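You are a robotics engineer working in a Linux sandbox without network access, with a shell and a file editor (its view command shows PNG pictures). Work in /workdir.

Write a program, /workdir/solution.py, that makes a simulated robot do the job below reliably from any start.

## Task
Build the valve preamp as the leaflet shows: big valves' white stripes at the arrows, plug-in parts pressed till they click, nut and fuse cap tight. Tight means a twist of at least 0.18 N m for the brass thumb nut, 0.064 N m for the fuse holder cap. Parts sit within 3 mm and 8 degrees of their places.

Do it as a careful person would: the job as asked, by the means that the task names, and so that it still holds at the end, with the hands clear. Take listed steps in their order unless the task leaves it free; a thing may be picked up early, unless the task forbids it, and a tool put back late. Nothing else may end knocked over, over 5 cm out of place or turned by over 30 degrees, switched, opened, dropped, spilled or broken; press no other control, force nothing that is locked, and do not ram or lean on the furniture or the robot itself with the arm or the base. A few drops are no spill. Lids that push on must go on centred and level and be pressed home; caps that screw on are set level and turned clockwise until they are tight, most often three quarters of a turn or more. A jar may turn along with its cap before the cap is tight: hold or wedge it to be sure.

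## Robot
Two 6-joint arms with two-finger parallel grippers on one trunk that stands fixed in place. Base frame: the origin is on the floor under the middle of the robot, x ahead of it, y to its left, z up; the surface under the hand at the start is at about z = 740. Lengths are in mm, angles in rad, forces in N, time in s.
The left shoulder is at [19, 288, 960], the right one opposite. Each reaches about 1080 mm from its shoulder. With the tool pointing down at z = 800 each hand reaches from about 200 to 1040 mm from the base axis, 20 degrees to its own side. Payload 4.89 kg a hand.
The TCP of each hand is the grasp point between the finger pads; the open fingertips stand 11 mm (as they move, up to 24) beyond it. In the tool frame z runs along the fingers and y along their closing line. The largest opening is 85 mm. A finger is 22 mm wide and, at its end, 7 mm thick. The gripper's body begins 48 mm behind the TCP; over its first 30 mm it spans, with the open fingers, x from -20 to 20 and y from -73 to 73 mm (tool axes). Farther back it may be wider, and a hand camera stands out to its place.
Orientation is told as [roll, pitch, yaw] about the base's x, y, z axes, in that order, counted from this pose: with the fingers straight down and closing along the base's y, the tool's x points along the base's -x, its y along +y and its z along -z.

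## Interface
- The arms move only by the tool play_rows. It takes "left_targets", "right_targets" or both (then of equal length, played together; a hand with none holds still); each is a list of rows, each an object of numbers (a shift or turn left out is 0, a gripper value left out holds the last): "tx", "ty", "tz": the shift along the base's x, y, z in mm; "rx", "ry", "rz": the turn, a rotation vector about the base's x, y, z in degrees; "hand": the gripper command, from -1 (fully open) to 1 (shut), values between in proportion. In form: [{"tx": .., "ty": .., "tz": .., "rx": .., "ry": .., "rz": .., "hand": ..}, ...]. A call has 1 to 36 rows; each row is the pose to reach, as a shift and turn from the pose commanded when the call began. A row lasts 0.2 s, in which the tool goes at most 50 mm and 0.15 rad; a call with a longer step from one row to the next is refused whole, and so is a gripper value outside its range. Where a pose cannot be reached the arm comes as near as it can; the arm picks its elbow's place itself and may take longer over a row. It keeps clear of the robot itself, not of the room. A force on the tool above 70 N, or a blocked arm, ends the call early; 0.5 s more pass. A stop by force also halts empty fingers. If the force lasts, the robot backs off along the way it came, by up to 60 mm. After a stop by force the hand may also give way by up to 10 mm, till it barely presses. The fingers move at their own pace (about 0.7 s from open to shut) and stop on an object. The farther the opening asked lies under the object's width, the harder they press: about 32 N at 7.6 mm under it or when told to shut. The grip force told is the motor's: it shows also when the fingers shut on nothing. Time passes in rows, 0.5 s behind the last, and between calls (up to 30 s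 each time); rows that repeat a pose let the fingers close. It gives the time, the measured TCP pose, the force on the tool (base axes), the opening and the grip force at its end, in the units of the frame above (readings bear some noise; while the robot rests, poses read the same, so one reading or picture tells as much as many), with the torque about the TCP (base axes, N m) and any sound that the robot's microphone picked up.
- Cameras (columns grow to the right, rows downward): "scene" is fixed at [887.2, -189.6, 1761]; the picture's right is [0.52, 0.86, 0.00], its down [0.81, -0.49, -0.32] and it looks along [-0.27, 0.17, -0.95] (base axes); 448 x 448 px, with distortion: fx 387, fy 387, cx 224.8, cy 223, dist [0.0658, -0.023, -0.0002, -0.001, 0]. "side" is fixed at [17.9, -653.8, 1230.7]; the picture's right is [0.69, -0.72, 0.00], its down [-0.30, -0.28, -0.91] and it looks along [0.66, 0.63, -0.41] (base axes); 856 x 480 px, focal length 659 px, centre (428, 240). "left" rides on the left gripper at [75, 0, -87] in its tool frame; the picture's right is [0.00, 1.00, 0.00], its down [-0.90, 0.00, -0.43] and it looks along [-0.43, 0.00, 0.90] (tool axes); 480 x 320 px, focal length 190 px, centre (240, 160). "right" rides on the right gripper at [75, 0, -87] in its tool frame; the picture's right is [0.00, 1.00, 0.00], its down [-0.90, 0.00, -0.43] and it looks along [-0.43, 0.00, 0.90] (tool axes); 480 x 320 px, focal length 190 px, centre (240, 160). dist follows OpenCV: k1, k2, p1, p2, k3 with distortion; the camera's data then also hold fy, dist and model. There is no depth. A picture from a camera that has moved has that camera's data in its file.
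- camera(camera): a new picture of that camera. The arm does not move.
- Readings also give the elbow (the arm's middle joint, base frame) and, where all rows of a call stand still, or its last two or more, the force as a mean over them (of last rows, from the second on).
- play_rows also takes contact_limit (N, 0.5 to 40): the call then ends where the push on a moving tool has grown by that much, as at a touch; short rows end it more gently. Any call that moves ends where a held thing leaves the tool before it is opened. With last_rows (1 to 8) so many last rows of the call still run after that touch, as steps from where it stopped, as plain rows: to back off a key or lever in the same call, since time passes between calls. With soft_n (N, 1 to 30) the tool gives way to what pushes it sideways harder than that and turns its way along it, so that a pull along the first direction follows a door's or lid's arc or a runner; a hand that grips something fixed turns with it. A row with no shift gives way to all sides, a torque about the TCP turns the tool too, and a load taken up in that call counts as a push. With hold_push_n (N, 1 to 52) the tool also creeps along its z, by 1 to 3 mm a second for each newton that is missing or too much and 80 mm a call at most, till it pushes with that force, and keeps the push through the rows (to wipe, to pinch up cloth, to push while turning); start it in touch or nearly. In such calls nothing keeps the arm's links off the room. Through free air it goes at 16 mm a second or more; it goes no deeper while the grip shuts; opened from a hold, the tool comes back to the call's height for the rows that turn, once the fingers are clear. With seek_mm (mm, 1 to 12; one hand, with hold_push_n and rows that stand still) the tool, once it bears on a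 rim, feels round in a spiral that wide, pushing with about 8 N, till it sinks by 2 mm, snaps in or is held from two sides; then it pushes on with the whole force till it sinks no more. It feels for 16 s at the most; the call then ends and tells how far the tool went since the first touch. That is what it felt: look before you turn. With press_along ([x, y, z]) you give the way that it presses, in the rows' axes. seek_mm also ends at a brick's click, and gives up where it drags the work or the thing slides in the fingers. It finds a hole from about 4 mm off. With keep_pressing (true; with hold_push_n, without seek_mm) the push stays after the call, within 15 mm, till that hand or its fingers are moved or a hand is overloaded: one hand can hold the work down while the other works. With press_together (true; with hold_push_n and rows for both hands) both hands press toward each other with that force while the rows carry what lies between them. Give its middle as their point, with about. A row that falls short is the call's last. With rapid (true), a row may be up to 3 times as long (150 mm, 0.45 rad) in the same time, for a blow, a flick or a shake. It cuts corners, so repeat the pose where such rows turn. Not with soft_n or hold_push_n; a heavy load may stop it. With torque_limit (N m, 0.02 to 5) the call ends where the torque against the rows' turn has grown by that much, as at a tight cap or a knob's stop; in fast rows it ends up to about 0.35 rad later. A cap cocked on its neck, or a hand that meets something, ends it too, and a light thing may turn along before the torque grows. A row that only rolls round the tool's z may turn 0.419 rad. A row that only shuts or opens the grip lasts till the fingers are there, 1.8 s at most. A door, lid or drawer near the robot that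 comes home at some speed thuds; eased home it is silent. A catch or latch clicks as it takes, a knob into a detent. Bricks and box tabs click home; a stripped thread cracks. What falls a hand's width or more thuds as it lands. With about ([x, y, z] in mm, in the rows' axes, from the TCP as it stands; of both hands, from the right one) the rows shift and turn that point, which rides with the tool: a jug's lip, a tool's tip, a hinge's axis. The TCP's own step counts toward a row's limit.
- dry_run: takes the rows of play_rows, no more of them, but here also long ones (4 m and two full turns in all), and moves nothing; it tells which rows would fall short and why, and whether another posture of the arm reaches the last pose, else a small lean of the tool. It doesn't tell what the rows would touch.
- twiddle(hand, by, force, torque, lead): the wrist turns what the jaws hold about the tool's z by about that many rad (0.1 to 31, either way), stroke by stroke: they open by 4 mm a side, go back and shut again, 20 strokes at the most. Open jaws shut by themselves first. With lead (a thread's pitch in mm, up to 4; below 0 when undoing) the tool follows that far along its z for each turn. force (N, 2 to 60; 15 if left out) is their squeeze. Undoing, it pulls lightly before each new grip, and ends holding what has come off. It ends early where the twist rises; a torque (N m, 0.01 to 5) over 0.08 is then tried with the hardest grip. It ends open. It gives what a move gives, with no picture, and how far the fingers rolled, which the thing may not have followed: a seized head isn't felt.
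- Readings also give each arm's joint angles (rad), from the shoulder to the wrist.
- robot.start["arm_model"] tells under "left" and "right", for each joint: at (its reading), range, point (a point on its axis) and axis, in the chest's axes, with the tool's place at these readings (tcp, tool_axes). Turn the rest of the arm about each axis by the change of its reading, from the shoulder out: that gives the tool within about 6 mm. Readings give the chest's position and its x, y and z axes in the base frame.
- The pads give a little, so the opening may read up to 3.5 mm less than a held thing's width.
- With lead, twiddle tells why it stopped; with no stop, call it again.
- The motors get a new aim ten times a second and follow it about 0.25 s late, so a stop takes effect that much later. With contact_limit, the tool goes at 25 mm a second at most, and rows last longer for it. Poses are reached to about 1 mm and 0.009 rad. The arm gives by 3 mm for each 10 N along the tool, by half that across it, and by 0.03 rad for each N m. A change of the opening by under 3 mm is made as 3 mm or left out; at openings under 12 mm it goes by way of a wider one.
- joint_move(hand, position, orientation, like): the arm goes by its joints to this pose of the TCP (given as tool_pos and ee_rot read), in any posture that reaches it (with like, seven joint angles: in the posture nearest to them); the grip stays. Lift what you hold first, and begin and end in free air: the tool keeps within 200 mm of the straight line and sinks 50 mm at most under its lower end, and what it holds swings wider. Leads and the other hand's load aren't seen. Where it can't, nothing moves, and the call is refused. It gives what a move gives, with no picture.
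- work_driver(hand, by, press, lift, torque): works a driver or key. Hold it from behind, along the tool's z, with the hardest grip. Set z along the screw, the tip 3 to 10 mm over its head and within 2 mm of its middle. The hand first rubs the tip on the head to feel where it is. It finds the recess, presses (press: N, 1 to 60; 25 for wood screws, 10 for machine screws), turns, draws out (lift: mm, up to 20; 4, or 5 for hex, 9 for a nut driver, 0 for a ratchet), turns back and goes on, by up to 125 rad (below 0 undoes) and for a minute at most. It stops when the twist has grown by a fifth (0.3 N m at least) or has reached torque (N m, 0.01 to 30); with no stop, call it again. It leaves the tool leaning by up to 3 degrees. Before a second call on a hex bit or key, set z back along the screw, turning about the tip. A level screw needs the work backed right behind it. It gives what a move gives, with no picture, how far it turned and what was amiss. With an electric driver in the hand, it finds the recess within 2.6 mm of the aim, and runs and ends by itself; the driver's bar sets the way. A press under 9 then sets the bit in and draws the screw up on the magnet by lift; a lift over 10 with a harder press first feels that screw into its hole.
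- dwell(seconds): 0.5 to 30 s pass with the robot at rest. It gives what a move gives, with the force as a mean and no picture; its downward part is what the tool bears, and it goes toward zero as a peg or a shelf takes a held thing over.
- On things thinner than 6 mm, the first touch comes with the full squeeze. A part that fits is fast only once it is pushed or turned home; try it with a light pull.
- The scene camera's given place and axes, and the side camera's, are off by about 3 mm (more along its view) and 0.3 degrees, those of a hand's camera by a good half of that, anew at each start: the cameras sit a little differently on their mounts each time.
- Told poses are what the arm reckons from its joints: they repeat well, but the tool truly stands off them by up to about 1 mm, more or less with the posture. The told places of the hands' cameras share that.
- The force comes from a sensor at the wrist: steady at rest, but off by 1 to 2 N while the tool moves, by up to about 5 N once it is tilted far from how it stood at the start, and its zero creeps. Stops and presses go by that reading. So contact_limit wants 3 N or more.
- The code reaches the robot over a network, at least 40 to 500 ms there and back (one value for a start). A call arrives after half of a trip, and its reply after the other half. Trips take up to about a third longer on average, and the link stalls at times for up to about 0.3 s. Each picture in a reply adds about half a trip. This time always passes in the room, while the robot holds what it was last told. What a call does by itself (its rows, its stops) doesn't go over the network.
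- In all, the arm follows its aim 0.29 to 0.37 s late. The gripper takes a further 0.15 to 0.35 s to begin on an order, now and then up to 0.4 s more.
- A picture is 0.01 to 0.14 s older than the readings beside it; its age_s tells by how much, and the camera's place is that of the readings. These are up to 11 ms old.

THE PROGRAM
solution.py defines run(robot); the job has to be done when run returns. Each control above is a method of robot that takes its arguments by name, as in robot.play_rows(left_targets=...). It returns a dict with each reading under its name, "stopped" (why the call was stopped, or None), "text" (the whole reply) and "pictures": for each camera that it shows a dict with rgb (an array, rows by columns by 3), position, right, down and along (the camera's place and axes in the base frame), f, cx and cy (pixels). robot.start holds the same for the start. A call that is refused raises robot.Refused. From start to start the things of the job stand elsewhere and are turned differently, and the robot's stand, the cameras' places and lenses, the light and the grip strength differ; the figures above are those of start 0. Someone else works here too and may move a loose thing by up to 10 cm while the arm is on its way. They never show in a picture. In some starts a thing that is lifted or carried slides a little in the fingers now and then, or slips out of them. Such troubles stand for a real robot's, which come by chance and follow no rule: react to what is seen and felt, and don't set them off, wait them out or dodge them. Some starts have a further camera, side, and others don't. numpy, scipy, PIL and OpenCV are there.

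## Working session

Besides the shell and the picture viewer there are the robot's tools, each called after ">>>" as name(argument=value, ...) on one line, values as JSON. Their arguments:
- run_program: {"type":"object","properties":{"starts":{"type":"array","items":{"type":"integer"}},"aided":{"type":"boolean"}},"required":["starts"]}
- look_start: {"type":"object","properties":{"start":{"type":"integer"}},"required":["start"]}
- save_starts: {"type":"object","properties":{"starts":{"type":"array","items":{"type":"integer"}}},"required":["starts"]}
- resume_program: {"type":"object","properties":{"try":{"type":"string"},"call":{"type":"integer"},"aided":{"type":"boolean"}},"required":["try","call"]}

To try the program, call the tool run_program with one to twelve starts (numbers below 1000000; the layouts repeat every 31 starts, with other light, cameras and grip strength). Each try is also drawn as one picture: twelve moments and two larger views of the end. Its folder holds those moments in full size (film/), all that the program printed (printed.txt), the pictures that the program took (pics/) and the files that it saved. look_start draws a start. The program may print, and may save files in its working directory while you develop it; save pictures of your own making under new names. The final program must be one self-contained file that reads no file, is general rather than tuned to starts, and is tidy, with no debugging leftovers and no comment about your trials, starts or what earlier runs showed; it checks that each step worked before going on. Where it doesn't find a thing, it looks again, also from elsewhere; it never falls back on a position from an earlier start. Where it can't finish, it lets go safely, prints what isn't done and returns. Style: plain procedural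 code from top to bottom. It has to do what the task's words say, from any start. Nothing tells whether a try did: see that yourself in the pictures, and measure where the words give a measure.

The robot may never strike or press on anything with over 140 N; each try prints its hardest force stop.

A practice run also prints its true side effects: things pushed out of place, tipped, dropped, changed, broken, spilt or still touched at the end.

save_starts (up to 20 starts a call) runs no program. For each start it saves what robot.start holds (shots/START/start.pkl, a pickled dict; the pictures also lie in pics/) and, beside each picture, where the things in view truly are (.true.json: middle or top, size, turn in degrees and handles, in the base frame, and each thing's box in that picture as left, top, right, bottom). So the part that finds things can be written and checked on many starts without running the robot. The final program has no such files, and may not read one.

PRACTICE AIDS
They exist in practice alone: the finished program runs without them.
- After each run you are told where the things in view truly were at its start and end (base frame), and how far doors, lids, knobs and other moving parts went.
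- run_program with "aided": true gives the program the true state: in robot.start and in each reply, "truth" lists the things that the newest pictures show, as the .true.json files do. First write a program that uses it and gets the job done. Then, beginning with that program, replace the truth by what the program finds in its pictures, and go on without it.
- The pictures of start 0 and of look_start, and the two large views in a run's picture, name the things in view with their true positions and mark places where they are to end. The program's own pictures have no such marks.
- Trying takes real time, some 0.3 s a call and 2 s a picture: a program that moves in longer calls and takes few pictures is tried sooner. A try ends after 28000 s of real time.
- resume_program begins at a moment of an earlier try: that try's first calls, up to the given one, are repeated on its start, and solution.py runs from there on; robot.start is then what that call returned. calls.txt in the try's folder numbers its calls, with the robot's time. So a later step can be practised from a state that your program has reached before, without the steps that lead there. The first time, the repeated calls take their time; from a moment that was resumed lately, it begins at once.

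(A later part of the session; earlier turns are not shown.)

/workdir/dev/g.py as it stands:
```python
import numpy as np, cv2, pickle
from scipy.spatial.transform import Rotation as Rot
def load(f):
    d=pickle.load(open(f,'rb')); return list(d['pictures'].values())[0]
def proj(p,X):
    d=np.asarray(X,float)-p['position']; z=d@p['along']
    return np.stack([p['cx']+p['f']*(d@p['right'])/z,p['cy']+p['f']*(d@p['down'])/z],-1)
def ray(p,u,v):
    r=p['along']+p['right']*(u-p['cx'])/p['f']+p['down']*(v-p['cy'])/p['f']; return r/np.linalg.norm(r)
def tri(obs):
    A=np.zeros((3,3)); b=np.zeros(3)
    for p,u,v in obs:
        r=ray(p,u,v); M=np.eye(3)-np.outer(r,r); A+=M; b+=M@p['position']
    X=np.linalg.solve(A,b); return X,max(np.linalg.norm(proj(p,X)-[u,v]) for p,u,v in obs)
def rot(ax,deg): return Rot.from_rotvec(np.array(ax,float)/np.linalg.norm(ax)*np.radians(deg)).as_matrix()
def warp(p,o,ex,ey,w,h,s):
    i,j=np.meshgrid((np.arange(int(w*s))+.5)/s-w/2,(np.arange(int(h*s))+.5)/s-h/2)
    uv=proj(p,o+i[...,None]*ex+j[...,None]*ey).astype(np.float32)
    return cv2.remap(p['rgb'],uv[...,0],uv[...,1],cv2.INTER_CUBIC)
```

```bash
cd /workdir; d=$(ls -d runs/* | tail -1); echo $d; sed -n '1,22p' $d/log.txt | cut -c1-150; grep -A1 -E "grip[0-9]|contact" $d/log.txt | cut -c1-170 | grep -v '^--' | head -44; grep -v "stop None \[\]" $d/log.txt | grep stop
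```

```text
runs/006_start0
1 go  t 3.3 stop None []
     l [500.2, 349.7, 1050.0] [0.0, 0.0, 0.0] F [-0.3, -0.5, -0.3] T [0.08, -0.05, 0.0] w 85.1 0.1
     r [664.7, -11.3, 920.5] [0.0, 0.0, 0.0] F [0.6, 0.2, 0.2] T [-0.02, 0.09, -0.01] w 85.1 0.0
2 dwell t 4.3 stop None []
     r [664.6, -10.8, 920.2] [0.0, 0.0, 0.0] F [0.5, 0.3, 0.2] T [-0.04, 0.07, -0.01] w 85.1 0.1
3 dwell t 5.4 stop None []
     r [664.6, -10.9, 920.3] [0.0, 0.0, 0.0] F [0.6, 0.1, 0.1] T [0.0, 0.09, -0.01] w 85.1 0.0
4 dwell t 6.4 stop None []
     r [664.6, -10.9, 920.3] [0.0, 0.0, 0.0] F [0.4, 0.1, 0.4] T [0.0, 0.06, -0.01] w 85.1 0.1
5 go  t 8.2 stop None []
     r [664.9, -9.9, 920.7] [0.0, 0.0, 0.0] F [0.3, -0.2, 0.2] T [0.04, 0.04, -0.01] w 85.1 0.0
6 go  t 9.2 stop None []
     r [664.9, -10.0, 920.5] [0.0, 0.0, 0.0] F [0.4, -0.1, 0.4] T [0.02, 0.05, -0.01] w 85.1 0.1
7 go  t 10.1 stop None []
     r [664.9, -10.0, 920.6] [0.0, 0.0, 0.0] F [0.3, -0.1, 0.4] T [0.03, 0.04, -0.01] w 85.1 0.0
8 go  t 11.0 stop None []
     r [665.6, -7.1, 919.8] [0.0, 0.0, 0.0] F [-0.1, 0.8, 0.4] T [-0.1, -0.02, 0.0] w 85.1 0.1
9 dwell t 12.1 stop None []
     r [665.6, -7.1, 919.7] [0.0, 0.0, 0.0] F [0.1, 0.8, 0.1] T [-0.1, -0.01, 0.0] w 85.1 0.1
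   q [0.41 0.65 1.33 1.98 1.57 1.98]
10 go  t 15.4 stop None []
     r [664.6, -9.7, 899.9] [-0.003, 0.0, -1.574] F [0.1, -0.1, 0.1] T [0.04, 0.03, 0.0] w 85.1 0.0
33 grip48  t 48.3 stop None []
     l [735.9, 210.9, 778.8] [0.0, 0.0, 0.0] F [-0.5, -0.2, -0.1] T [0.05, -0.08, 0.0] w 55.9 25.0
42 go {'contact_limit': 5} t 60.2 stop None ['stops so far: 1']
     l [736.2, 211.0, 779.0] [0.003, -0.005, -0.002] F [0.0, 0.4, 0.6] T [-0.07, -0.01, 0.01] w 55.9 25.2
43 grip71  t 61.5 stop None ['stops so far: 1']
     l [736.3, 211.0, 778.8] [0.003, -0.005, -0.002] F [0.0, 0.2, 0.1] T [-0.03, -0.02, 0.01] w 70.7 0.2
49 grip50  t 69.2 stop None ['stops so far: 1']
     l [533.2, 215.0, 778.5] [0.004, -0.007, -0.002] F [-1.0, 0.0, 0.7] T [-0.08, -0.01, 0.02] w 56.2 25.2
58 go {'contact_limit': 5} t 80.9 stop None ['hardest press of base, trunk or arm so far: 149 N', 'stops so far: 2']
     l [533.0, 214.7, 778.5] [0.004, -0.007, -0.002] F [0.5, 0.3, -2.4] T [0.01, -0.02, -0.01] w 56.2 24.7
59 grip73  t 82.4 stop None ['hardest press of base, trunk or arm so far: 149 N', 'stops so far: 2']
     l [532.9, 214.6, 778.5] [0.004, -0.007, -0.002] F [-0.1, 0.0, 0.6] T [0.01, -0.02, 0.01] w 73.3 0.1
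65 grip42  t 90.1 stop None ['hardest press of base, trunk or arm so far: 149 N', 'stops so far: 2']
     l [734.5, 310.8, 780.2] [0.004, -0.009, -0.002] F [0.0, 0.2, 0.0] T [-0.05, -0.02, -0.01] w 50.2 31.4
74 go {'contact_limit': 5} t 101.4 stop None ['hardest press of base, trunk or arm so far: 149 N', 'stops so far: 3']
     l [733.8, 310.6, 780.2] [0.009, -0.014, 0.0] F [-0.4, -0.2, 1.4] T [0.03, -0.03, -0.03] w 50.2 31.5
75 grip65  t 102.7 stop None ['hardest press of base, trunk or arm so far: 149 N', 'stops so far: 3']
     l [733.8, 310.6, 780.2] [0.009, -0.014, 0.0] F [-0.4, -0.2, 0.4] T [0.03, -0.05, -0.03] w 65.0 0.1
81 grip18  t 110.0 stop None ['hardest press of base, trunk or arm so far: 149 N', 'stops so far: 3']
     l [625.7, 275.1, 776.1] [0.009, -0.014, 0.0] F [-0.4, -0.1, -0.2] T [0.01, -0.05, 0.0] w 25.8 30.8
90 go {'contact_limit': 5} t 120.6 stop None ['hardest press of base, trunk or arm so far: 149 N', 'stops so far: 4']
     l [625.7, 275.4, 775.9] [0.009, -0.014, -0.002] F [-1.0, 0.1, 0.7] T [-0.02, -0.09, 0.0] w 25.8 31.3
91 grip41  t 121.9 stop None ['hardest press of base, trunk or arm so far: 149 N', 'stops so far: 4']
     l [625.7, 275.4, 775.9] [0.009, -0.014, -0.002] F [-0.5, 0.2, 0.2] T [-0.02, -0.09, 0.01] w 40.7 0.1
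97 grip0  t 129.0 stop None ['hardest press of base, trunk or arm so far: 149 N', 'stops so far: 4']
     l [522.7, 77.7, 793.5] [0.009, -0.014, -0.002] F [-0.5, -0.1, 0.4] T [0.03, -0.09, -0.01] w 6.5 30.6
106 go {'contact_limit': 5} t 140.0 stop None ['hardest press of base, trunk or arm so far: 149 N', 'stops so far: 5']
     l [522.0, 77.9, 793.9] [0.009, -0.02, -0.004] F [0.1, -0.3, 0.6] T [-0.01, -0.08, -0.01] w 6.5 30.6
107 grip21  t 141.3 stop None ['hardest press of base, trunk or arm so far: 149 N', 'stops so far: 5']
     l [522.0, 78.0, 793.9] [0.009, -0.02, -0.004] F [-0.4, 0.0, 0.1] T [0.0, -0.08, -0.01] w 20.9 0.0
113 grip15  t 148.7 stop None ['hardest press of base, trunk or arm so far: 149 N', 'stops so far: 5']
     l [544.2, -31.7, 785.2] [0.01, -0.016, -0.003] F [-0.4, 0.1, 0.4] T [-0.01, -0.06, -0.02] w 22.0 25.1
122 go {'contact_limit': 5} t 159.8 stop None ['hardest press of base, trunk or arm so far: 149 N', 'stops so far: 6']
     l [543.7, -32.4, 785.3] [0.011, -0.016, -0.005] F [-0.8, 0.5, 0.5] T [-0.04, -0.12, -0.02] w 22.0 25.5
123 grip38  t 161.1 stop None ['hardest press of base, trunk or arm so far: 149 N', 'stops so far: 6']
     l [543.7, -32.4, 785.2] [0.011, -0.016, -0.005] F [-0.8, 0.4, 0.0] T [-0.05, -0.13, -0.03] w 38.0 0.0
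129 grip17  t 168.6 stop None ['hardest press of base, trunk or arm so far: 149 N', 'stops so far: 6']
     l [461.8, 252.8, 799.1] [0.01, -0.018, -0.005] F [-0.8, 0.0, 0.4] T [-0.01, -0.11, -0.02] w 24.3 25.2
138 go {'contact_limit': 5} t 179.0 stop None ['hardest press of base, trunk or arm so far: 149 N', 'stops so far: 7']
     l [462.0, 252.4, 799.1] [0.01, -0.016, -0.009] F [-0.5, -0.3, -0.2] T [0.06, -0.08, -0.02] w 24.3 24.9
139 grip40  t 180.3 stop None ['hardest press of base, trunk or arm so far: 149 N', 'stops so far: 7']
     l [462.0, 252.4, 799.1] [0.01, -0.016, -0.009] F [-0.5, -0.4, -0.1] T [0.07, -0.07, -0.02] w 40.3 0.0
38 go  t 55.9 stop stopped in row 8 (right hand): the arm was blocked (forearm on something outside); the commanded pose is now the measured one ['the right forearm leant on something, up to 35 N', 'stops so far: 1', 'stopped in row 8 (right hand): the arm was blocked (forearm on something outside); the commanded pose is now the measured one']
40 go  t 58.0 stop None ['the right forearm leant on something, up to 9 N', 'stops so far: 1']
41 go  t 59.3 stop None ['stops so far: 1']
42 go {'contact_limit': 5} t 60.2 stop None ['stops so far: 1']
43 grip71  t 61.5 stop None ['stops so far: 1']
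44 go  t 62.8 stop None ['stops so far: 1']
45 go  t 64.5 stop None ['stops so far: 1']
46 go  t 65.8 stop None ['stops so far: 1']
48 go  t 67.1 stop None ['stops so far: 1']
49 grip50  t 69.2 stop None ['stops so far: 1']
50 go  t 70.7 stop None ['stops so far: 1']
52 go  t 72.9 stop None ['stops so far: 1']
54 go  t 76.2 stop stopped in row 8 (right hand): the arm was blocked (forearm on something outside); the commanded pose is now the measured one ['the right forearm leant on something, up to 155 N', 'hardest press of base, trunk or arm so far: 149 N', 'stops so far: 2', 'stopped in row 8 (right hand): the arm was blocked (forearm on something outside); the commanded pose is now the measured one']
56 go  t 78.7 stop None ['hardest press of base, trunk or arm so far: 149 N', 'stops so far: 2']
57 go  t 80.0 stop None ['hardest press of base, trunk or arm so far: 149 N', 'stops so far: 2']
58 go {'contact_limit': 5} t 80.9 stop None ['hardest press of base, trunk or arm so far: 149 N', 'stops so far: 2']
59 grip73  t 82.4 stop None ['hardest press of base, trunk or arm so far: 149 N', 'stops so far: 2']
60 go  t 83.7 stop None ['hardest press of base, trunk or arm so far: 149 N', 'stops so far: 2']
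61 go  t 85.4 stop None ['hardest press of base, trunk or arm so far: 149 N', 'stops so far: 2']
62 go  t 86.8 stop None ['hardest press of base, trunk or arm so far: 149 N', 'stops so far: 2']
64 go  t 88.0 stop None ['hardest press of base, trunk or arm so far: 149 N', 'stops so far: 2']
65 grip42  t 90.1 stop None ['hardest press of base, trunk or arm so far: 149 N', 'stops so far: 2']
66 go  t 91.5 stop None ['hardest press of base, trunk or arm so far: 149 N', 'stops so far: 2']
68 go  t 94.1 stop None ['hardest press of base, trunk or arm so far: 149 N', 'stops so far: 2']
70 go  t 96.5 stop stopped in row 8 (right hand): the arm was blocked (forearm on something outside); the commanded pose is now the measured one ['the right forearm leant on something, up to 45 N', 'hardest press of base, trunk or arm so far: 149 N', 'stops so far: 3', 'stopped in row 8 (right hand): the arm was blocked (forearm on something outside); the commanded pose is now the measured one']
72 go  t 99.2 stop None ['the right forearm leant on something, up to 8 N', 'hardest press of base, trunk or arm so far: 149 N', 'stops so far: 3']
73 go  t 100.5 stop None ['hardest press of base, trunk or arm so far: 149 N', 'stops so far: 3']
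74 go {'contact_limit': 5} t 101.4 stop None ['hardest press of base, trunk or arm so far: 149 N', 'stops so far: 3']
75 grip65  t 102.7 stop None ['hardest press of base, trunk or arm so far: 149 N', 'stops so far: 3']
76 go  t 104.0 stop None ['hardest press of base, trunk or arm so far: 149 N', 'stops so far: 3']
77 go  t 105.3 stop None ['hardest press of base, trunk or arm so far: 149 N', 'stops so far: 3']
78 go  t 106.7 stop None ['hardest press of base, trunk or arm so far: 149 N', 'stops so far: 3']
80 go  t 107.9 stop None ['hardest press of base, trunk or arm so far: 149 N', 'stops so far: 3']
81 grip18  t 110.0 stop None ['hardest press of base, trunk or arm so far: 149 N', 'stops so far: 3']
82 go  t 111.4 stop None ['hardest press of base, trunk or arm so far: 149 N', 'stops so far: 3']
84 go  t 113.6 stop None ['hardest press of base, trunk or arm so far: 149 N', 'stops so far: 3']
86 go  t 116.0 stop stopped in row 8 (right hand): the arm was blocked (forearm on something outside); the commanded pose is now the measured one ['the right forearm leant on something, up to 43 N', 'hardest press of base, trunk or arm so far: 149 N', 'stops so far: 4', 'stopped in row 8 (right hand): the arm was blocked (forearm on something outside); the commanded pose is now the measured one']
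88 go  t 118.4 stop None ['the right forearm leant on something, up to 8 N', 'hardest press of base, trunk or arm so far: 149 N', 'stops so far: 4']
89 go  t 119.7 stop None ['hardest press of base, trunk or arm so far: 149 N', 'stops so far: 4']
90 go {'contact_limit': 5} t 120.6 stop None ['hardest press of base, trunk or arm so far: 149 N', 'stops so far: 4']
91 grip41  t 121.9 stop None ['hardest press of base, trunk or arm so far: 149 N', 'stops so far: 4']
92 go  t 123.2 stop None ['hardest press of base, trunk or arm so far: 149 N', 'stops so far: 4']
93 go  t 125.0 stop None ['hardest press of base, trunk or arm so far: 149 N', 'stops so far: 4']
94 go  t 126.3 stop None ['hardest press of base, trunk or arm so far: 149 N', 'stops so far: 4']
96 go  t 127.5 stop None ['hardest press of base, trunk or arm so far: 149 N', 'stops so far: 4']
97 grip0  t 129.0 stop None ['hardest press of base, trunk or arm so far: 149 N', 'stops so far: 4']
98 go  t 130.3 stop None ['hardest press of base, trunk or arm so far: 149 N', 'stops so far: 4']
100 go  t 132.6 stop None ['hardest press of base, trunk or arm so far: 149 N', 'stops so far: 4']
102 go  t 135.8 stop stopped in row 8 (right hand): the arm was blocked (forearm on something outside); the commanded pose is now the measured one ['the right forearm leant on something, up to 51 N', 'hardest press of base, trunk or arm so far: 149 N', 'stops so far: 5', 'stopped in row 8 (right hand): the arm was blocked (forearm on something outside); the commanded pose is now the measured one']
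104 go  t 137.8 stop None ['hardest press of base, trunk or arm so far: 149 N', 'stops so far: 5']
105 go  t 139.1 stop None ['hardest press of base, trunk or arm so far: 149 N', 'stops so far: 5']
106 go {'contact_limit': 5} t 140.0 stop None ['hardest press of base, trunk or arm so far: 149 N', 'stops so far: 5']
107 grip21  t 141.3 stop None ['hardest press of base, trunk or arm so far: 149 N', 'stops so far: 5']
108 go  t 142.7 stop None ['hardest press of base, trunk or arm so far: 149 N', 'stops so far: 5']
109 go  t 144.0 stop None ['hardest press of base, trunk or arm so far: 149 N', 'stops so far: 5']
110 go  t 145.3 stop None ['hardest press of base, trunk or arm so far: 149 N', 'stops so far: 5']
112 go  t 146.5 stop None ['hardest press of base, trunk or arm so far: 149 N', 'stops so far: 5']
113 grip15  t 148.7 stop None ['hardest press of base, trunk or arm so far: 149 N', 'stops so far: 5']
114 go  t 150.0 stop None ['hardest press of base, trunk or arm so far: 149 N', 'stops so far: 5']
116 go  t 152.2 stop None ['hardest press of base, trunk or arm so far: 149 N', 'stops so far: 5']
118 go  t 155.4 stop stopped in row 8 (right hand): the arm was blocked (forearm on something outside); the commanded pose is now the measured one ['the right forearm leant on something, up to 75 N', 'hardest press of base, trunk or arm so far: 149 N', 'stops so far: 6', 'stopped in row 8 (right hand): the arm was blocked (forearm on something outside); the commanded pose is now the measured one']
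120 go  t 157.6 stop None ['hardest press of base, trunk or arm so far: 149 N', 'stops so far: 6']
121 go  t 158.9 stop None ['hardest press of base, trunk or arm so far: 149 N', 'stops so far: 6']
122 go {'contact_limit': 5} t 159.8 stop None ['hardest press of base, trunk or arm so far: 149 N', 'stops so far: 6']
123 grip38  t 161.1 stop None ['hardest press of base, trunk or arm so far: 149 N', 'stops so far: 6']
124 go  t 162.4 stop None ['hardest press of base, trunk or arm so far: 149 N', 'stops so far: 6']
125 go  t 164.5 stop None ['hardest press of base, trunk or arm so far: 149 N', 'stops so far: 6']
126 go  t 165.9 stop None ['hardest press of base, trunk or arm so far: 149 N', 'stops so far: 6']
128 go  t 167.1 stop None ['hardest press of base, trunk or arm so far: 149 N', 'stops so far: 6']
129 grip17  t 168.6 stop None ['hardest press of base, trunk or arm so far: 149 N', 'stops so far: 6']
130 go  t 169.9 stop None ['hardest press of base, trunk or arm so far: 149 N', 'stops so far: 6']
132 go  t 172.1 stop None ['hardest press of base, trunk or arm so far: 149 N', 'stops so far: 6']
134 go  t 174.6 stop stopped in row 8 (right hand): the arm was blocked (forearm on something outside); the commanded pose is now the measured one ['the right forearm leant on something, up to 42 N', 'hardest press of base, trunk or arm so far: 149 N', 'stops so far: 7', 'stopped in row 8 (right hand): the arm was blocked (forearm on something outside); the commanded pose is now the measured one']
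136 go  t 176.6 stop None ['the right forearm leant on something, up to 7 N', 'hardest press of base, trunk or arm so far: 149 N', 'stops so far: 7']
137 go  t 178.1 stop None ['hardest press of base, trunk or arm so far: 149 N', 'stops so far: 7']
138 go {'contact_limit': 5} t 179.0 stop None ['hardest press of base, trunk or arm so far: 149 N', 'stops so far: 7']
139 grip40  t 180.3 stop None ['hardest press of base, trunk or arm so far: 149 N', 'stops so far: 7']
140 go  t 181.6 stop None ['hardest press of base, trunk or arm so far: 149 N', 'stops so far: 7']
```

```bash
cd /workdir
python3 - <<'E'
import sys; sys.path.insert(0,'dev')
from g import *
rows=[]
for suf in 'cdb':
    ims=[]
    for n in ['rubb','ring','stee','bras','cart','fuse','filt']:
        d=pickle.load(open(f'runs/006_start0/{n}_{suf}.pkl','rb')); p=list(d['pictures'].values())[0]
        R=Rot.from_euler('xyz',d['read']['left_ee_rot']).as_matrix()@np.diag([-1.,1,-1]); X=np.array(d['read']['left_tool_pos'])+R[:,2]*25
        r=X-p['position']; r/=np.linalg.norm(r); ex=p['right']-r*(r@p['right']); ex/=np.linalg.norm(ex); ey=np.cross(r,ex)
        ims.append(warp(p,X,-ex,-ey,75,80,3))
    rows.append(np.hstack(ims))
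cv2.imwrite('tmp/a.png',np.vstack(rows)[...,::-1])
E
```

```text
(no output)
```

View /workdir/tmp/a.png

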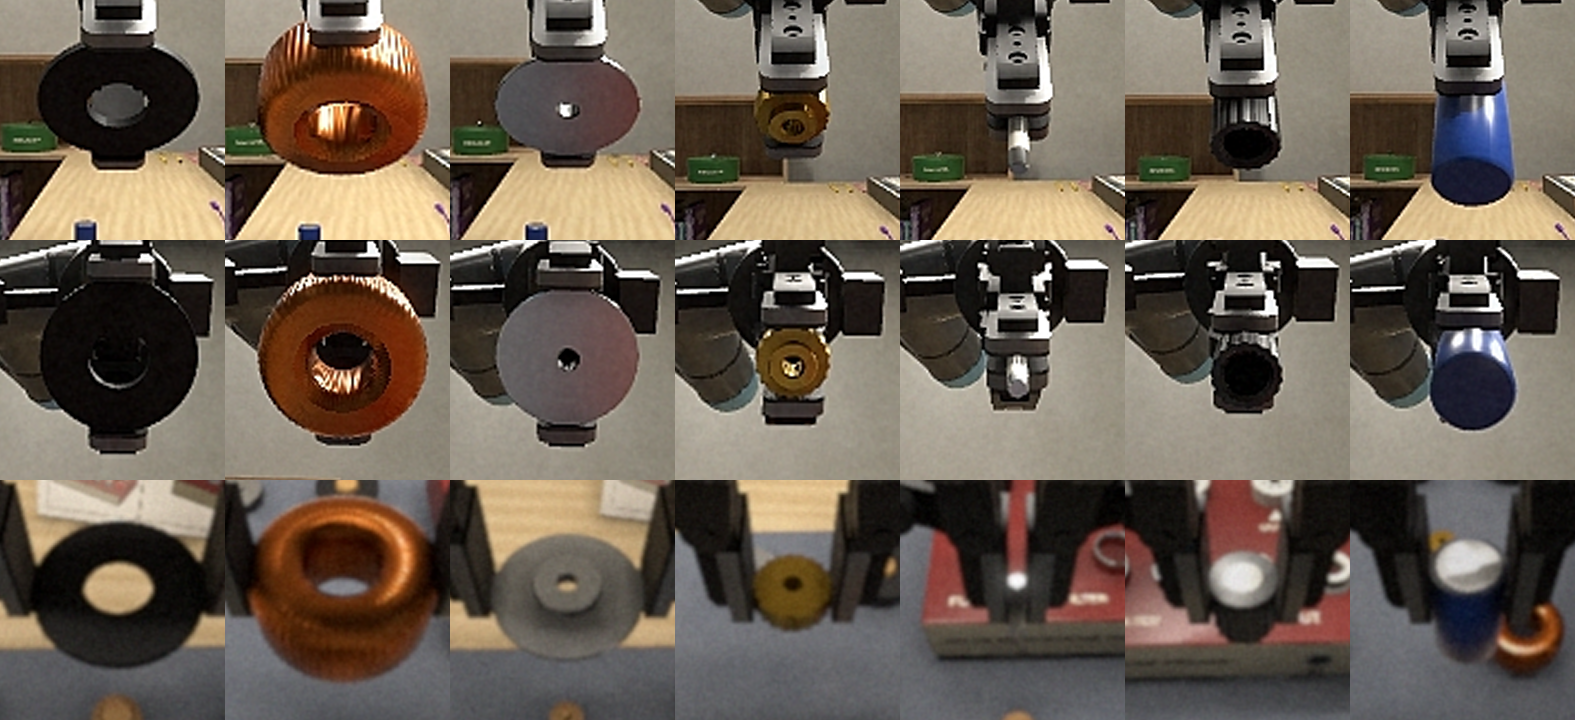

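```bash
cd /workdir; python3 - <<'E'
import sys; sys.path.insert(0,'dev')
from g import *
Z=rot([0,0,1],-89); c=np.array([664,-10,0.])
ims=[]
for k,u in [(8,-90),(7,10),(6,90)]:
    p=load(f'runs/006_start0/k{k}.pkl')
    a=warp(p,c+Z@[u,44,822],Z[:,0],np.array([0,0,-1.]),110,75,4.5)
    b=warp(p,c+Z@[u,-36,806],Z[:,0],np.array([0,0,-1.]),110,50,4.5)
    for im,z0,h in((a,822,75),(b,806,50)):
        for z in range(790,860,10):
            y=int((z0-z+h/2)*4.5)
            if 0<y<im.shape[0]: cv2.line(im,(0,y),(12,y),(0,255,0)); cv2.putText(im,str(z),(14,y+4),0,.4,(0,255,0))
    ims.append(np.vstack([a,b]))
cv2.imwrite('tmp/a.png',np.hstack(ims)[...,::-1])
E
```

```text
(no output)
```

View /workdir/tmp/a.png

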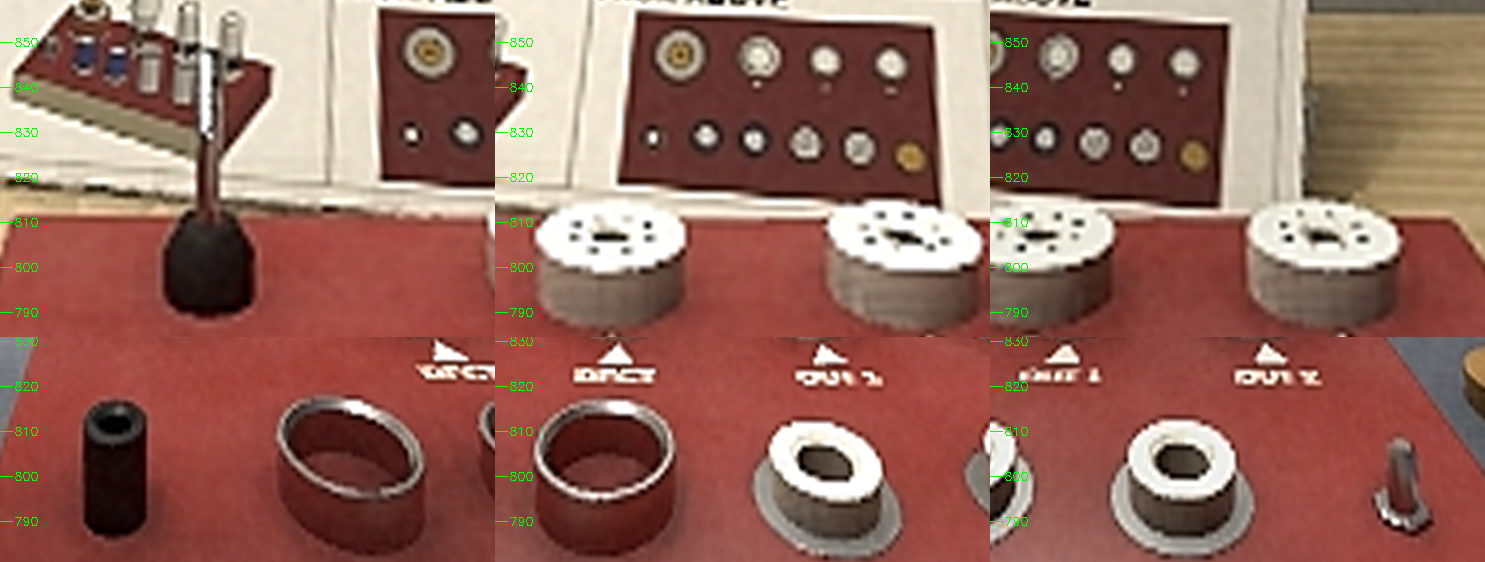

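```bash
cd /workdir; cat > dev/vis.py <<'E'
import numpy as np, cv2
from scipy.spatial.transform import Rotation as Rot
UP=np.array([0,0,1.])
def unit(v): return np.asarray(v,float)/np.linalg.norm(v)
def turn(rv): return cv2.Rodrigues(np.asarray(rv,float))[0]
def make_view(p):
    img=cv2.GaussianBlur(p['rgb'].astype(np.float32),(0,0),.7)
    level=cv2.GaussianBlur(img.mean(2),(0,0),6)+25
    gx=cv2.Scharr(img,cv2.CV_32F,1,0)/32; gy=cv2.Scharr(img,cv2.CV_32F,0,1)/32
    xx,xy,yy=((a*b).mean(2)/level**2 for a,b in((gx,gx),(gx,gy),(gy,gy)))
    M=np.array([p['right'],p['down'],p['along']],float)
    return dict(rgb=p['rgb'],img=img,edge=np.dstack([xx-yy,2*xy,xx+yy]),told=(np.array(p['position'],float),M),eye=np.array(p['position'],float),M=M,f=p['f'],c=np.array([p['cx']-.5,p['cy']-.5]))
def remount(v,m):
    eye,M=v['told']; return dict(v,eye=eye+m[:3]@M,M=turn(m[3:])@M)
def project(v,X):
    d=(X-v['eye'])@v['M'].T
    return v['c']+v['f']*d[...,:2]/np.maximum(d[...,2:],1)
def sample(img,uv,how=cv2.INTER_LINEAR):
    return cv2.remap(img,uv.astype(np.float32),None,how)
def across(a):
    e=unit(np.cross(a,[.31,.22,.92] if abs(a@[.31,.22,.92])<.9 else [.9,.3,-.3])); return e,np.cross(a,e)
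def circle(c,r,n=24):
    t=np.arange(n)*2*np.pi/n; e=np.c_[np.cos(t),np.sin(t),0*t]
    return c+r*e,np.cross(UP,e),np.ones(n)
def line(a,b,n):
    a=np.array(a,float); b=np.array(b,float)
    return a+(b-a)*((np.arange(n)+.5)/n)[:,None],np.tile(unit(b-a),(n,1)),np.ones(n)
def join(parts): return [np.concatenate(c) for c in zip(*parts)]
def fit(outlines,x,spread,reaches=(4,2.5,1.5,1,.7),mean=None):
    x=np.array(x,float); spread=np.array(spread,float); mean=x.copy() if mean is None else mean
    for reach in reaches:
        now=outlines(x); steps=np.minimum(spread,1)*1e-2
        moved=[outlines(x+np.eye(len(x))[k]*steps[k]) for k in range(len(x))]
        s=np.arange(-np.ceil(2*reach+1),np.ceil(2*reach+1)+.1,.5); J=[];P=[];W=[];Q=[]
        for i,(v,X,T,w) in enumerate(now):
            uv=project(v,X); t=project(v,X+T*.1)-uv; t/=np.linalg.norm(t,axis=1,keepdims=True)+1e-9; n=t[:,::-1]*[1,-1]
            e=sample(v['edge'],uv[:,None]+s[:,None]*n[:,None],cv2.INTER_CUBIC)
            g=np.sqrt(np.maximum(e[...,0]*(n[:,:1]**2-n[:,1:]**2)+e[...,1]*2*n[:,:1]*n[:,1:],0))
            a,b,c=g[:,:-2],g[:,1:-1],g[:,2:]; peak=(b>a)&(b>=c)
            P.append(s[1:-1]+peak*.25*(a-c)/np.minimum(a-2*b+c,-1e-9))
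            Q.append(peak*b**2/(b**2+.04**2)*(b**2/(np.abs(e[:,1:-1,2])+1e-6)).clip(0,1)**2)
            h,wd=v['img'].shape[:2]
            W.append(w*((uv>2)&(uv<[wd-3,h-3])).all(1))
            J.append(np.stack([((project(m[i][0],m[i][1])-uv)*n).sum(1)/st for m,st in zip(moved,steps)],1))
        J,P,Q,W=map(np.concatenate,(J,P,Q,W)); d=np.zeros(len(x))
        for _ in range(4):
            k=Q*np.exp(-.5*((P-(J@d)[:,None])/reach)**2); tot=k.sum(1); w=W*tot/(tot+.15)/max(reach,1)**2
            goal=(k*P).sum(1)/(tot+1e-9)
            d=np.linalg.solve((J.T*w)@J+np.diag(spread**-2.),(J.T*w)@goal+(mean-x)*spread**-2.)
        x+=d
    hit=(Q*np.exp(-.5*((P-(J@d)[:,None])/.7)**2)).max(1)
    return x,(hit*W).sum()/(W.sum()+1e-9),hit,W
E
cat > dev/cal1.py <<'E'
import sys; sys.path.insert(0,'dev')
from g import load,pickle
from vis import *
V=[make_view(load(f'runs/006_start0/k{k}.pkl')) for k in range(9)]
F=dict(rect=(-19,44,13,16.5),out1=(45,44,13,16.5),out2=(108,44,13,16.5),c1=(-68,-36,13,14.6),c2=(-21,-36,13,14.6),in1=(28,-36,10,12),in2=(78,-36,10,12),f1=(28,-36,1,15.5),f2=(78,-36,1,15.5),h1=(28,-36,10,6.5),fuse=(-120,-36,20,7),fh=(-120,-36,20,4),boltb=(-100,44,0,10),knob=(126,-36,2,5.5),hr=(-19,44,13,4.5))
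def out(x):
    Z=turn([0,0,x[3]]); parts=[circle(np.array(f[:3])+x[10+4*i:13+4*i],f[3]+x[13+4*i]) for i,f in enumerate(F.values())]
    a,b=150+x[-2],85+x[-1]
    parts+=[line([-a,-b,0],[a,-b,0],40),line([-a,b,0],[a,b,0],40),line([a,-b,0],[a,b,0],30),line([-a,-b,0],[-a,b,0],30)]
    X,T,W=join(parts); return [(remount(v,x[4:10]),X@Z.T+x[:3],T@Z.T,W) for v in V]
x0=np.r_[664,-10,794,np.radians(-89),np.zeros(6+4*len(F)+2)]
x,s,hit,W=fit(out,x0,np.r_[3,3,.01,.02,2,2,2,.005,.005,.005,[2,2,2,1]*len(F),1,1],(3,2,1.5,1,1,.7,.7))
print(s,x[:3].round(2),np.degrees(x[3]),x[4:7].round(2),np.degrees(x[7:10]).round(2),x[-2:])
hit=(hit*W).reshape(9,-1)
for i,(n,f) in enumerate(F.items()): print(n,(f+x[10+4*i:14+4*i]).round(1),hit[:,24*i:24*i+24].mean().round(2))
print(hit.mean(1).round(2))
E
time python3 dev/cal1.py
```

```text
0.714179943263148 [664.05  -8.51 794.  ] -89.2010566344324 [ 1.38 -0.37  0.56] [ 0.12 -0.04 -0.04] [-0.39454154 -0.40137974]
rect [-19.9  44.9  14.2  16.5] 0.88
out1 [45.1 44.9 14.2 16.5] 0.89
out2 [108.1  44.9  14.1  16.5] 0.86
c1 [-67.1 -36.   14.3  14.7] 0.66
c2 [-19.8 -35.1  13.4  14.7] 0.69
in1 [ 27.9 -35.1  10.5  11.8] 0.81
in2 [ 77.1 -35.1  10.4  11.8] 0.79
f1 [ 28.1 -35.2   2.1  15.8] 0.67
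f2 [ 77.1 -35.1   1.8  15.8] 0.63
h1 [ 28.1 -35.1   9.3   6.2] 0.86
fuse [-118.8  -39.3   21.8    5.7] 0.5
fh [-118.8  -39.3   21.8    5.7] 0.5
boltb [-99.9  43.    1.9  10.1] 0.57
knob [124.5 -40.1   2.4   5.6] 0.43
hr [-19.9  44.9  13.3   4.2] 0.79
[0.67 0.74 0.64 0.75 0.65 0.72 0.62 0.69 0.6 ]
real	0m1.838s
user	0m2.464s
sys	0m0.157s
```

```bash
cd /workdir; sed -i 's/^F=.*/F=dict(rect=(-20,45,14,16.5),out1=(45,45,14,16.5),out2=(108,45,14,16.5),c1=(-67,-35,14,15.5),c1i=(-67,-35,14,13.3),c2=(-20,-35,14,15.5),c2i=(-20,-35,14,13.3),in1=(28,-35,10.5,12),in2=(77,-35,10.5,12),fuse=(-120,-40,22,7),fh=(-120,-40,22,3.8),knob=(125,-40,2,5.5),hr=(-20,45,14,4.2))/; s/(3,2,1.5,1,1,.7,.7)/(1,.7,.7,.6,.6)/; s/^x0=.*/x0=np.r_[664,-8.5,794,np.radians(-89.2),1.38,-.37,.56,.002,0,0,np.zeros(4*len(F)+2)]/' dev/cal1.py
cat >> dev/cal1.py <<'E'
from g import warp
Z=turn([0,0,x[3]]); rows=[]
for u,v,z in [(-120,-40,22),(-100,42,57),(-100,42,18),(125,-40,16)]:
    ims=[]
    for k in (0,1,2,3,4,5,6,8):
        w=remount(V[k],x[4:10]); p=dict(rgb=w['rgb'],position=w['eye'],right=w['M'][0],down=w['M'][1],along=w['M'][2],f=w['f'],cx=239.5,cy=159.5)
        im=warp(p,x[:3]+Z@[u,v,z],Z[:,0],-Z[:,1],24,24,7)
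        for a in (-5,0,5):
            cv2.line(im,(84+7*a,0),(84+7*a,8),(0,255,0)); cv2.line(im,(0,84+7*a),(8,84+7*a),(0,255,0))
        cv2.circle(im,(84,84),2,(0,255,0),-1); ims.append(im)
    rows.append(np.hstack(ims))
cv2.imwrite('tmp/a.png',np.vstack(rows)[...,::-1])
E
python3 dev/cal1.py
```

```text
0.7393806229094456 [664.05  -8.47 794.  ] -89.21641659006538 [ 1.42 -0.5   0.61] [ 0.14 -0.03 -0.06] [-0.41751577 -0.4161105 ]
rect [-19.9  44.9  14.2  16.5] 0.88
out1 [45.1 44.9 14.1 16.5] 0.89
out2 [108.1  44.9  14.1  16.5] 0.86
c1 [-67.9 -35.1  13.3  15.8] 0.79
c1i [-67.5 -35.3  14.4  14. ] 0.68
c2 [-21.1 -35.   13.2  15.7] 0.79
c2i [-20.5 -35.4  14.3  13.9] 0.66
in1 [ 28.  -35.1  10.4  11.8] 0.81
in2 [ 77.1 -35.1  10.3  11.8] 0.79
fuse [-120.1  -40.    21.     6.8] 0.54
fh [-119.7  -40.    22.2    4.6] 0.61
knob [124.5 -40.1   2.4   5.6] 0.42
hr [-19.9  44.9  13.2   4.2] 0.79
[0.68 0.76 0.62 0.77 0.66 0.76 0.64 0.72 0.62]
```

View /workdir/tmp/a.png

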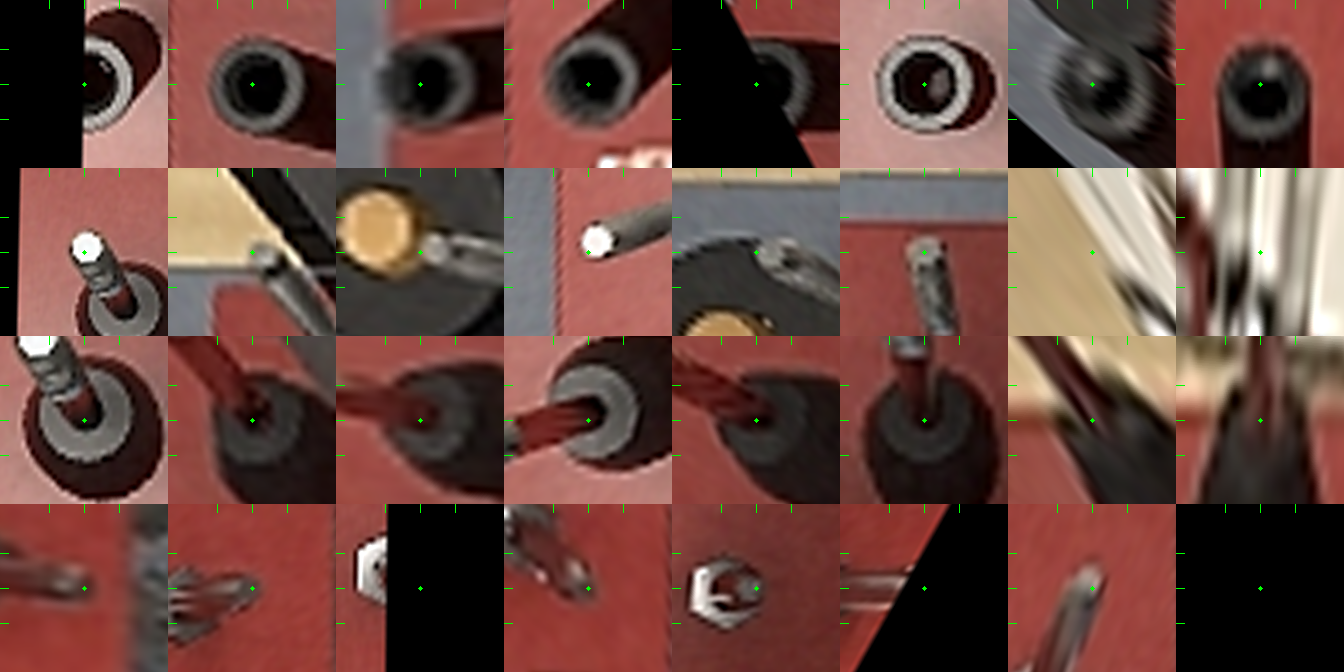

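```bash
cd /workdir; cat >> dev/vis.py <<'E'
def outline(cans,foot,axis,eye,gap=4.):
    """cans: h0,h1,r0,r1, weights of lower rim, sides, upper rim"""
    d=eye-foot; he=d@axis; e1=d-he*axis; de=np.linalg.norm(e1)+1e-9; e1=e1/de; e2=np.cross(axis,e1); parts=[]
    for h0,h1,r0,r1,w0,ws,w1 in cans:
        k=(r1-r0)/(h1-h0); c=(r0+k*(he-h0))/de
        for h,r,w,facing in((h0,r0,w0,he<h0),(h1,r1,w1,he>h1)):
            if w:
                t=(np.arange(20)+.5)*np.pi/10; e=np.outer(np.cos(t),e1)+np.outer(np.sin(t),e2)
                parts.append((foot+h*axis+r*e,np.outer(np.cos(t),e2)-np.outer(np.sin(t),e1),w*r/12.7*(facing|(np.cos(t)>c))))
        if ws:
            for s in(-1,1):
                e=np.clip(c,-1,1)*e1+s*np.sqrt(max(0,1-c*c))*e2
                X,T,W=line(foot+h0*axis+r0*e,foot+h1*axis+r1*e,6)
                parts.append((X,T,W*ws*(h1-h0)/24*(abs(c)<1)*de/np.hypot(de,he-(h0+h1)/2)))
    return join(parts)
E
cat > dev/cal2.py <<'E'
import sys; sys.path.insert(0,'dev')
from g import load,pickle
from vis import *
m=np.r_[1.42,-.5,.61,np.radians([.14,-.03,-.06])]
V=[remount(make_view(load(f'runs/006_start0/k{k}.pkl')),m) for k in range(9)]
Z=turn([0,0,np.radians(-89.216)]); c=np.array([664.05,-8.47,794])
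for name,x0,f in [('bolt',[-100,42,8,17,10,6.5,56,2.6],lambda x:[(1,x[2],x[4],x[4],1,1,0),(x[2],x[3],x[4],x[5],0,1,1),(x[3],x[6],x[7],x[7],0,1,1)]),
  ('fuse',[-120,-40,1,22,7],lambda x:[(x[2],x[3],x[4],x[4],1,1,1)]),('knob',[125,-40,16,2.8],lambda x:[(3,x[2],x[3],x[3],0,1,1)]),
  ('rect',[-20,45,1,14,16.5],lambda x:[(x[2],x[3],x[4],x[4],1,1,1)]),('c1',[-68,-35,1,14,15.7],lambda x:[(x[2],x[3],x[4],x[4],1,1,1)])]:
    x,s,_,_=fit(lambda x:[(v,*outline(f(x),c+Z@[x[0],x[1],0],UP,v['eye'])) for v in V],x0,[2]*len(x0),(1.5,1,1,.7,.7)); print(name,x.round(1),round(s,2))
E
python3 dev/cal2.py
```

```text
bolt [-99.8  42.9  10.3  17.4   9.7   6.5  55.5   2.5] 0.62
fuse [-119.7  -40.     2.1   21.2    6.7] 0.75
knob [124.  -40.1  15.6   2.8] 0.34
rect [-19.8  44.9   1.5  14.1  16.5] 0.76
c1 [-67.8 -35.    2.2  13.4  15.7] 0.77
```

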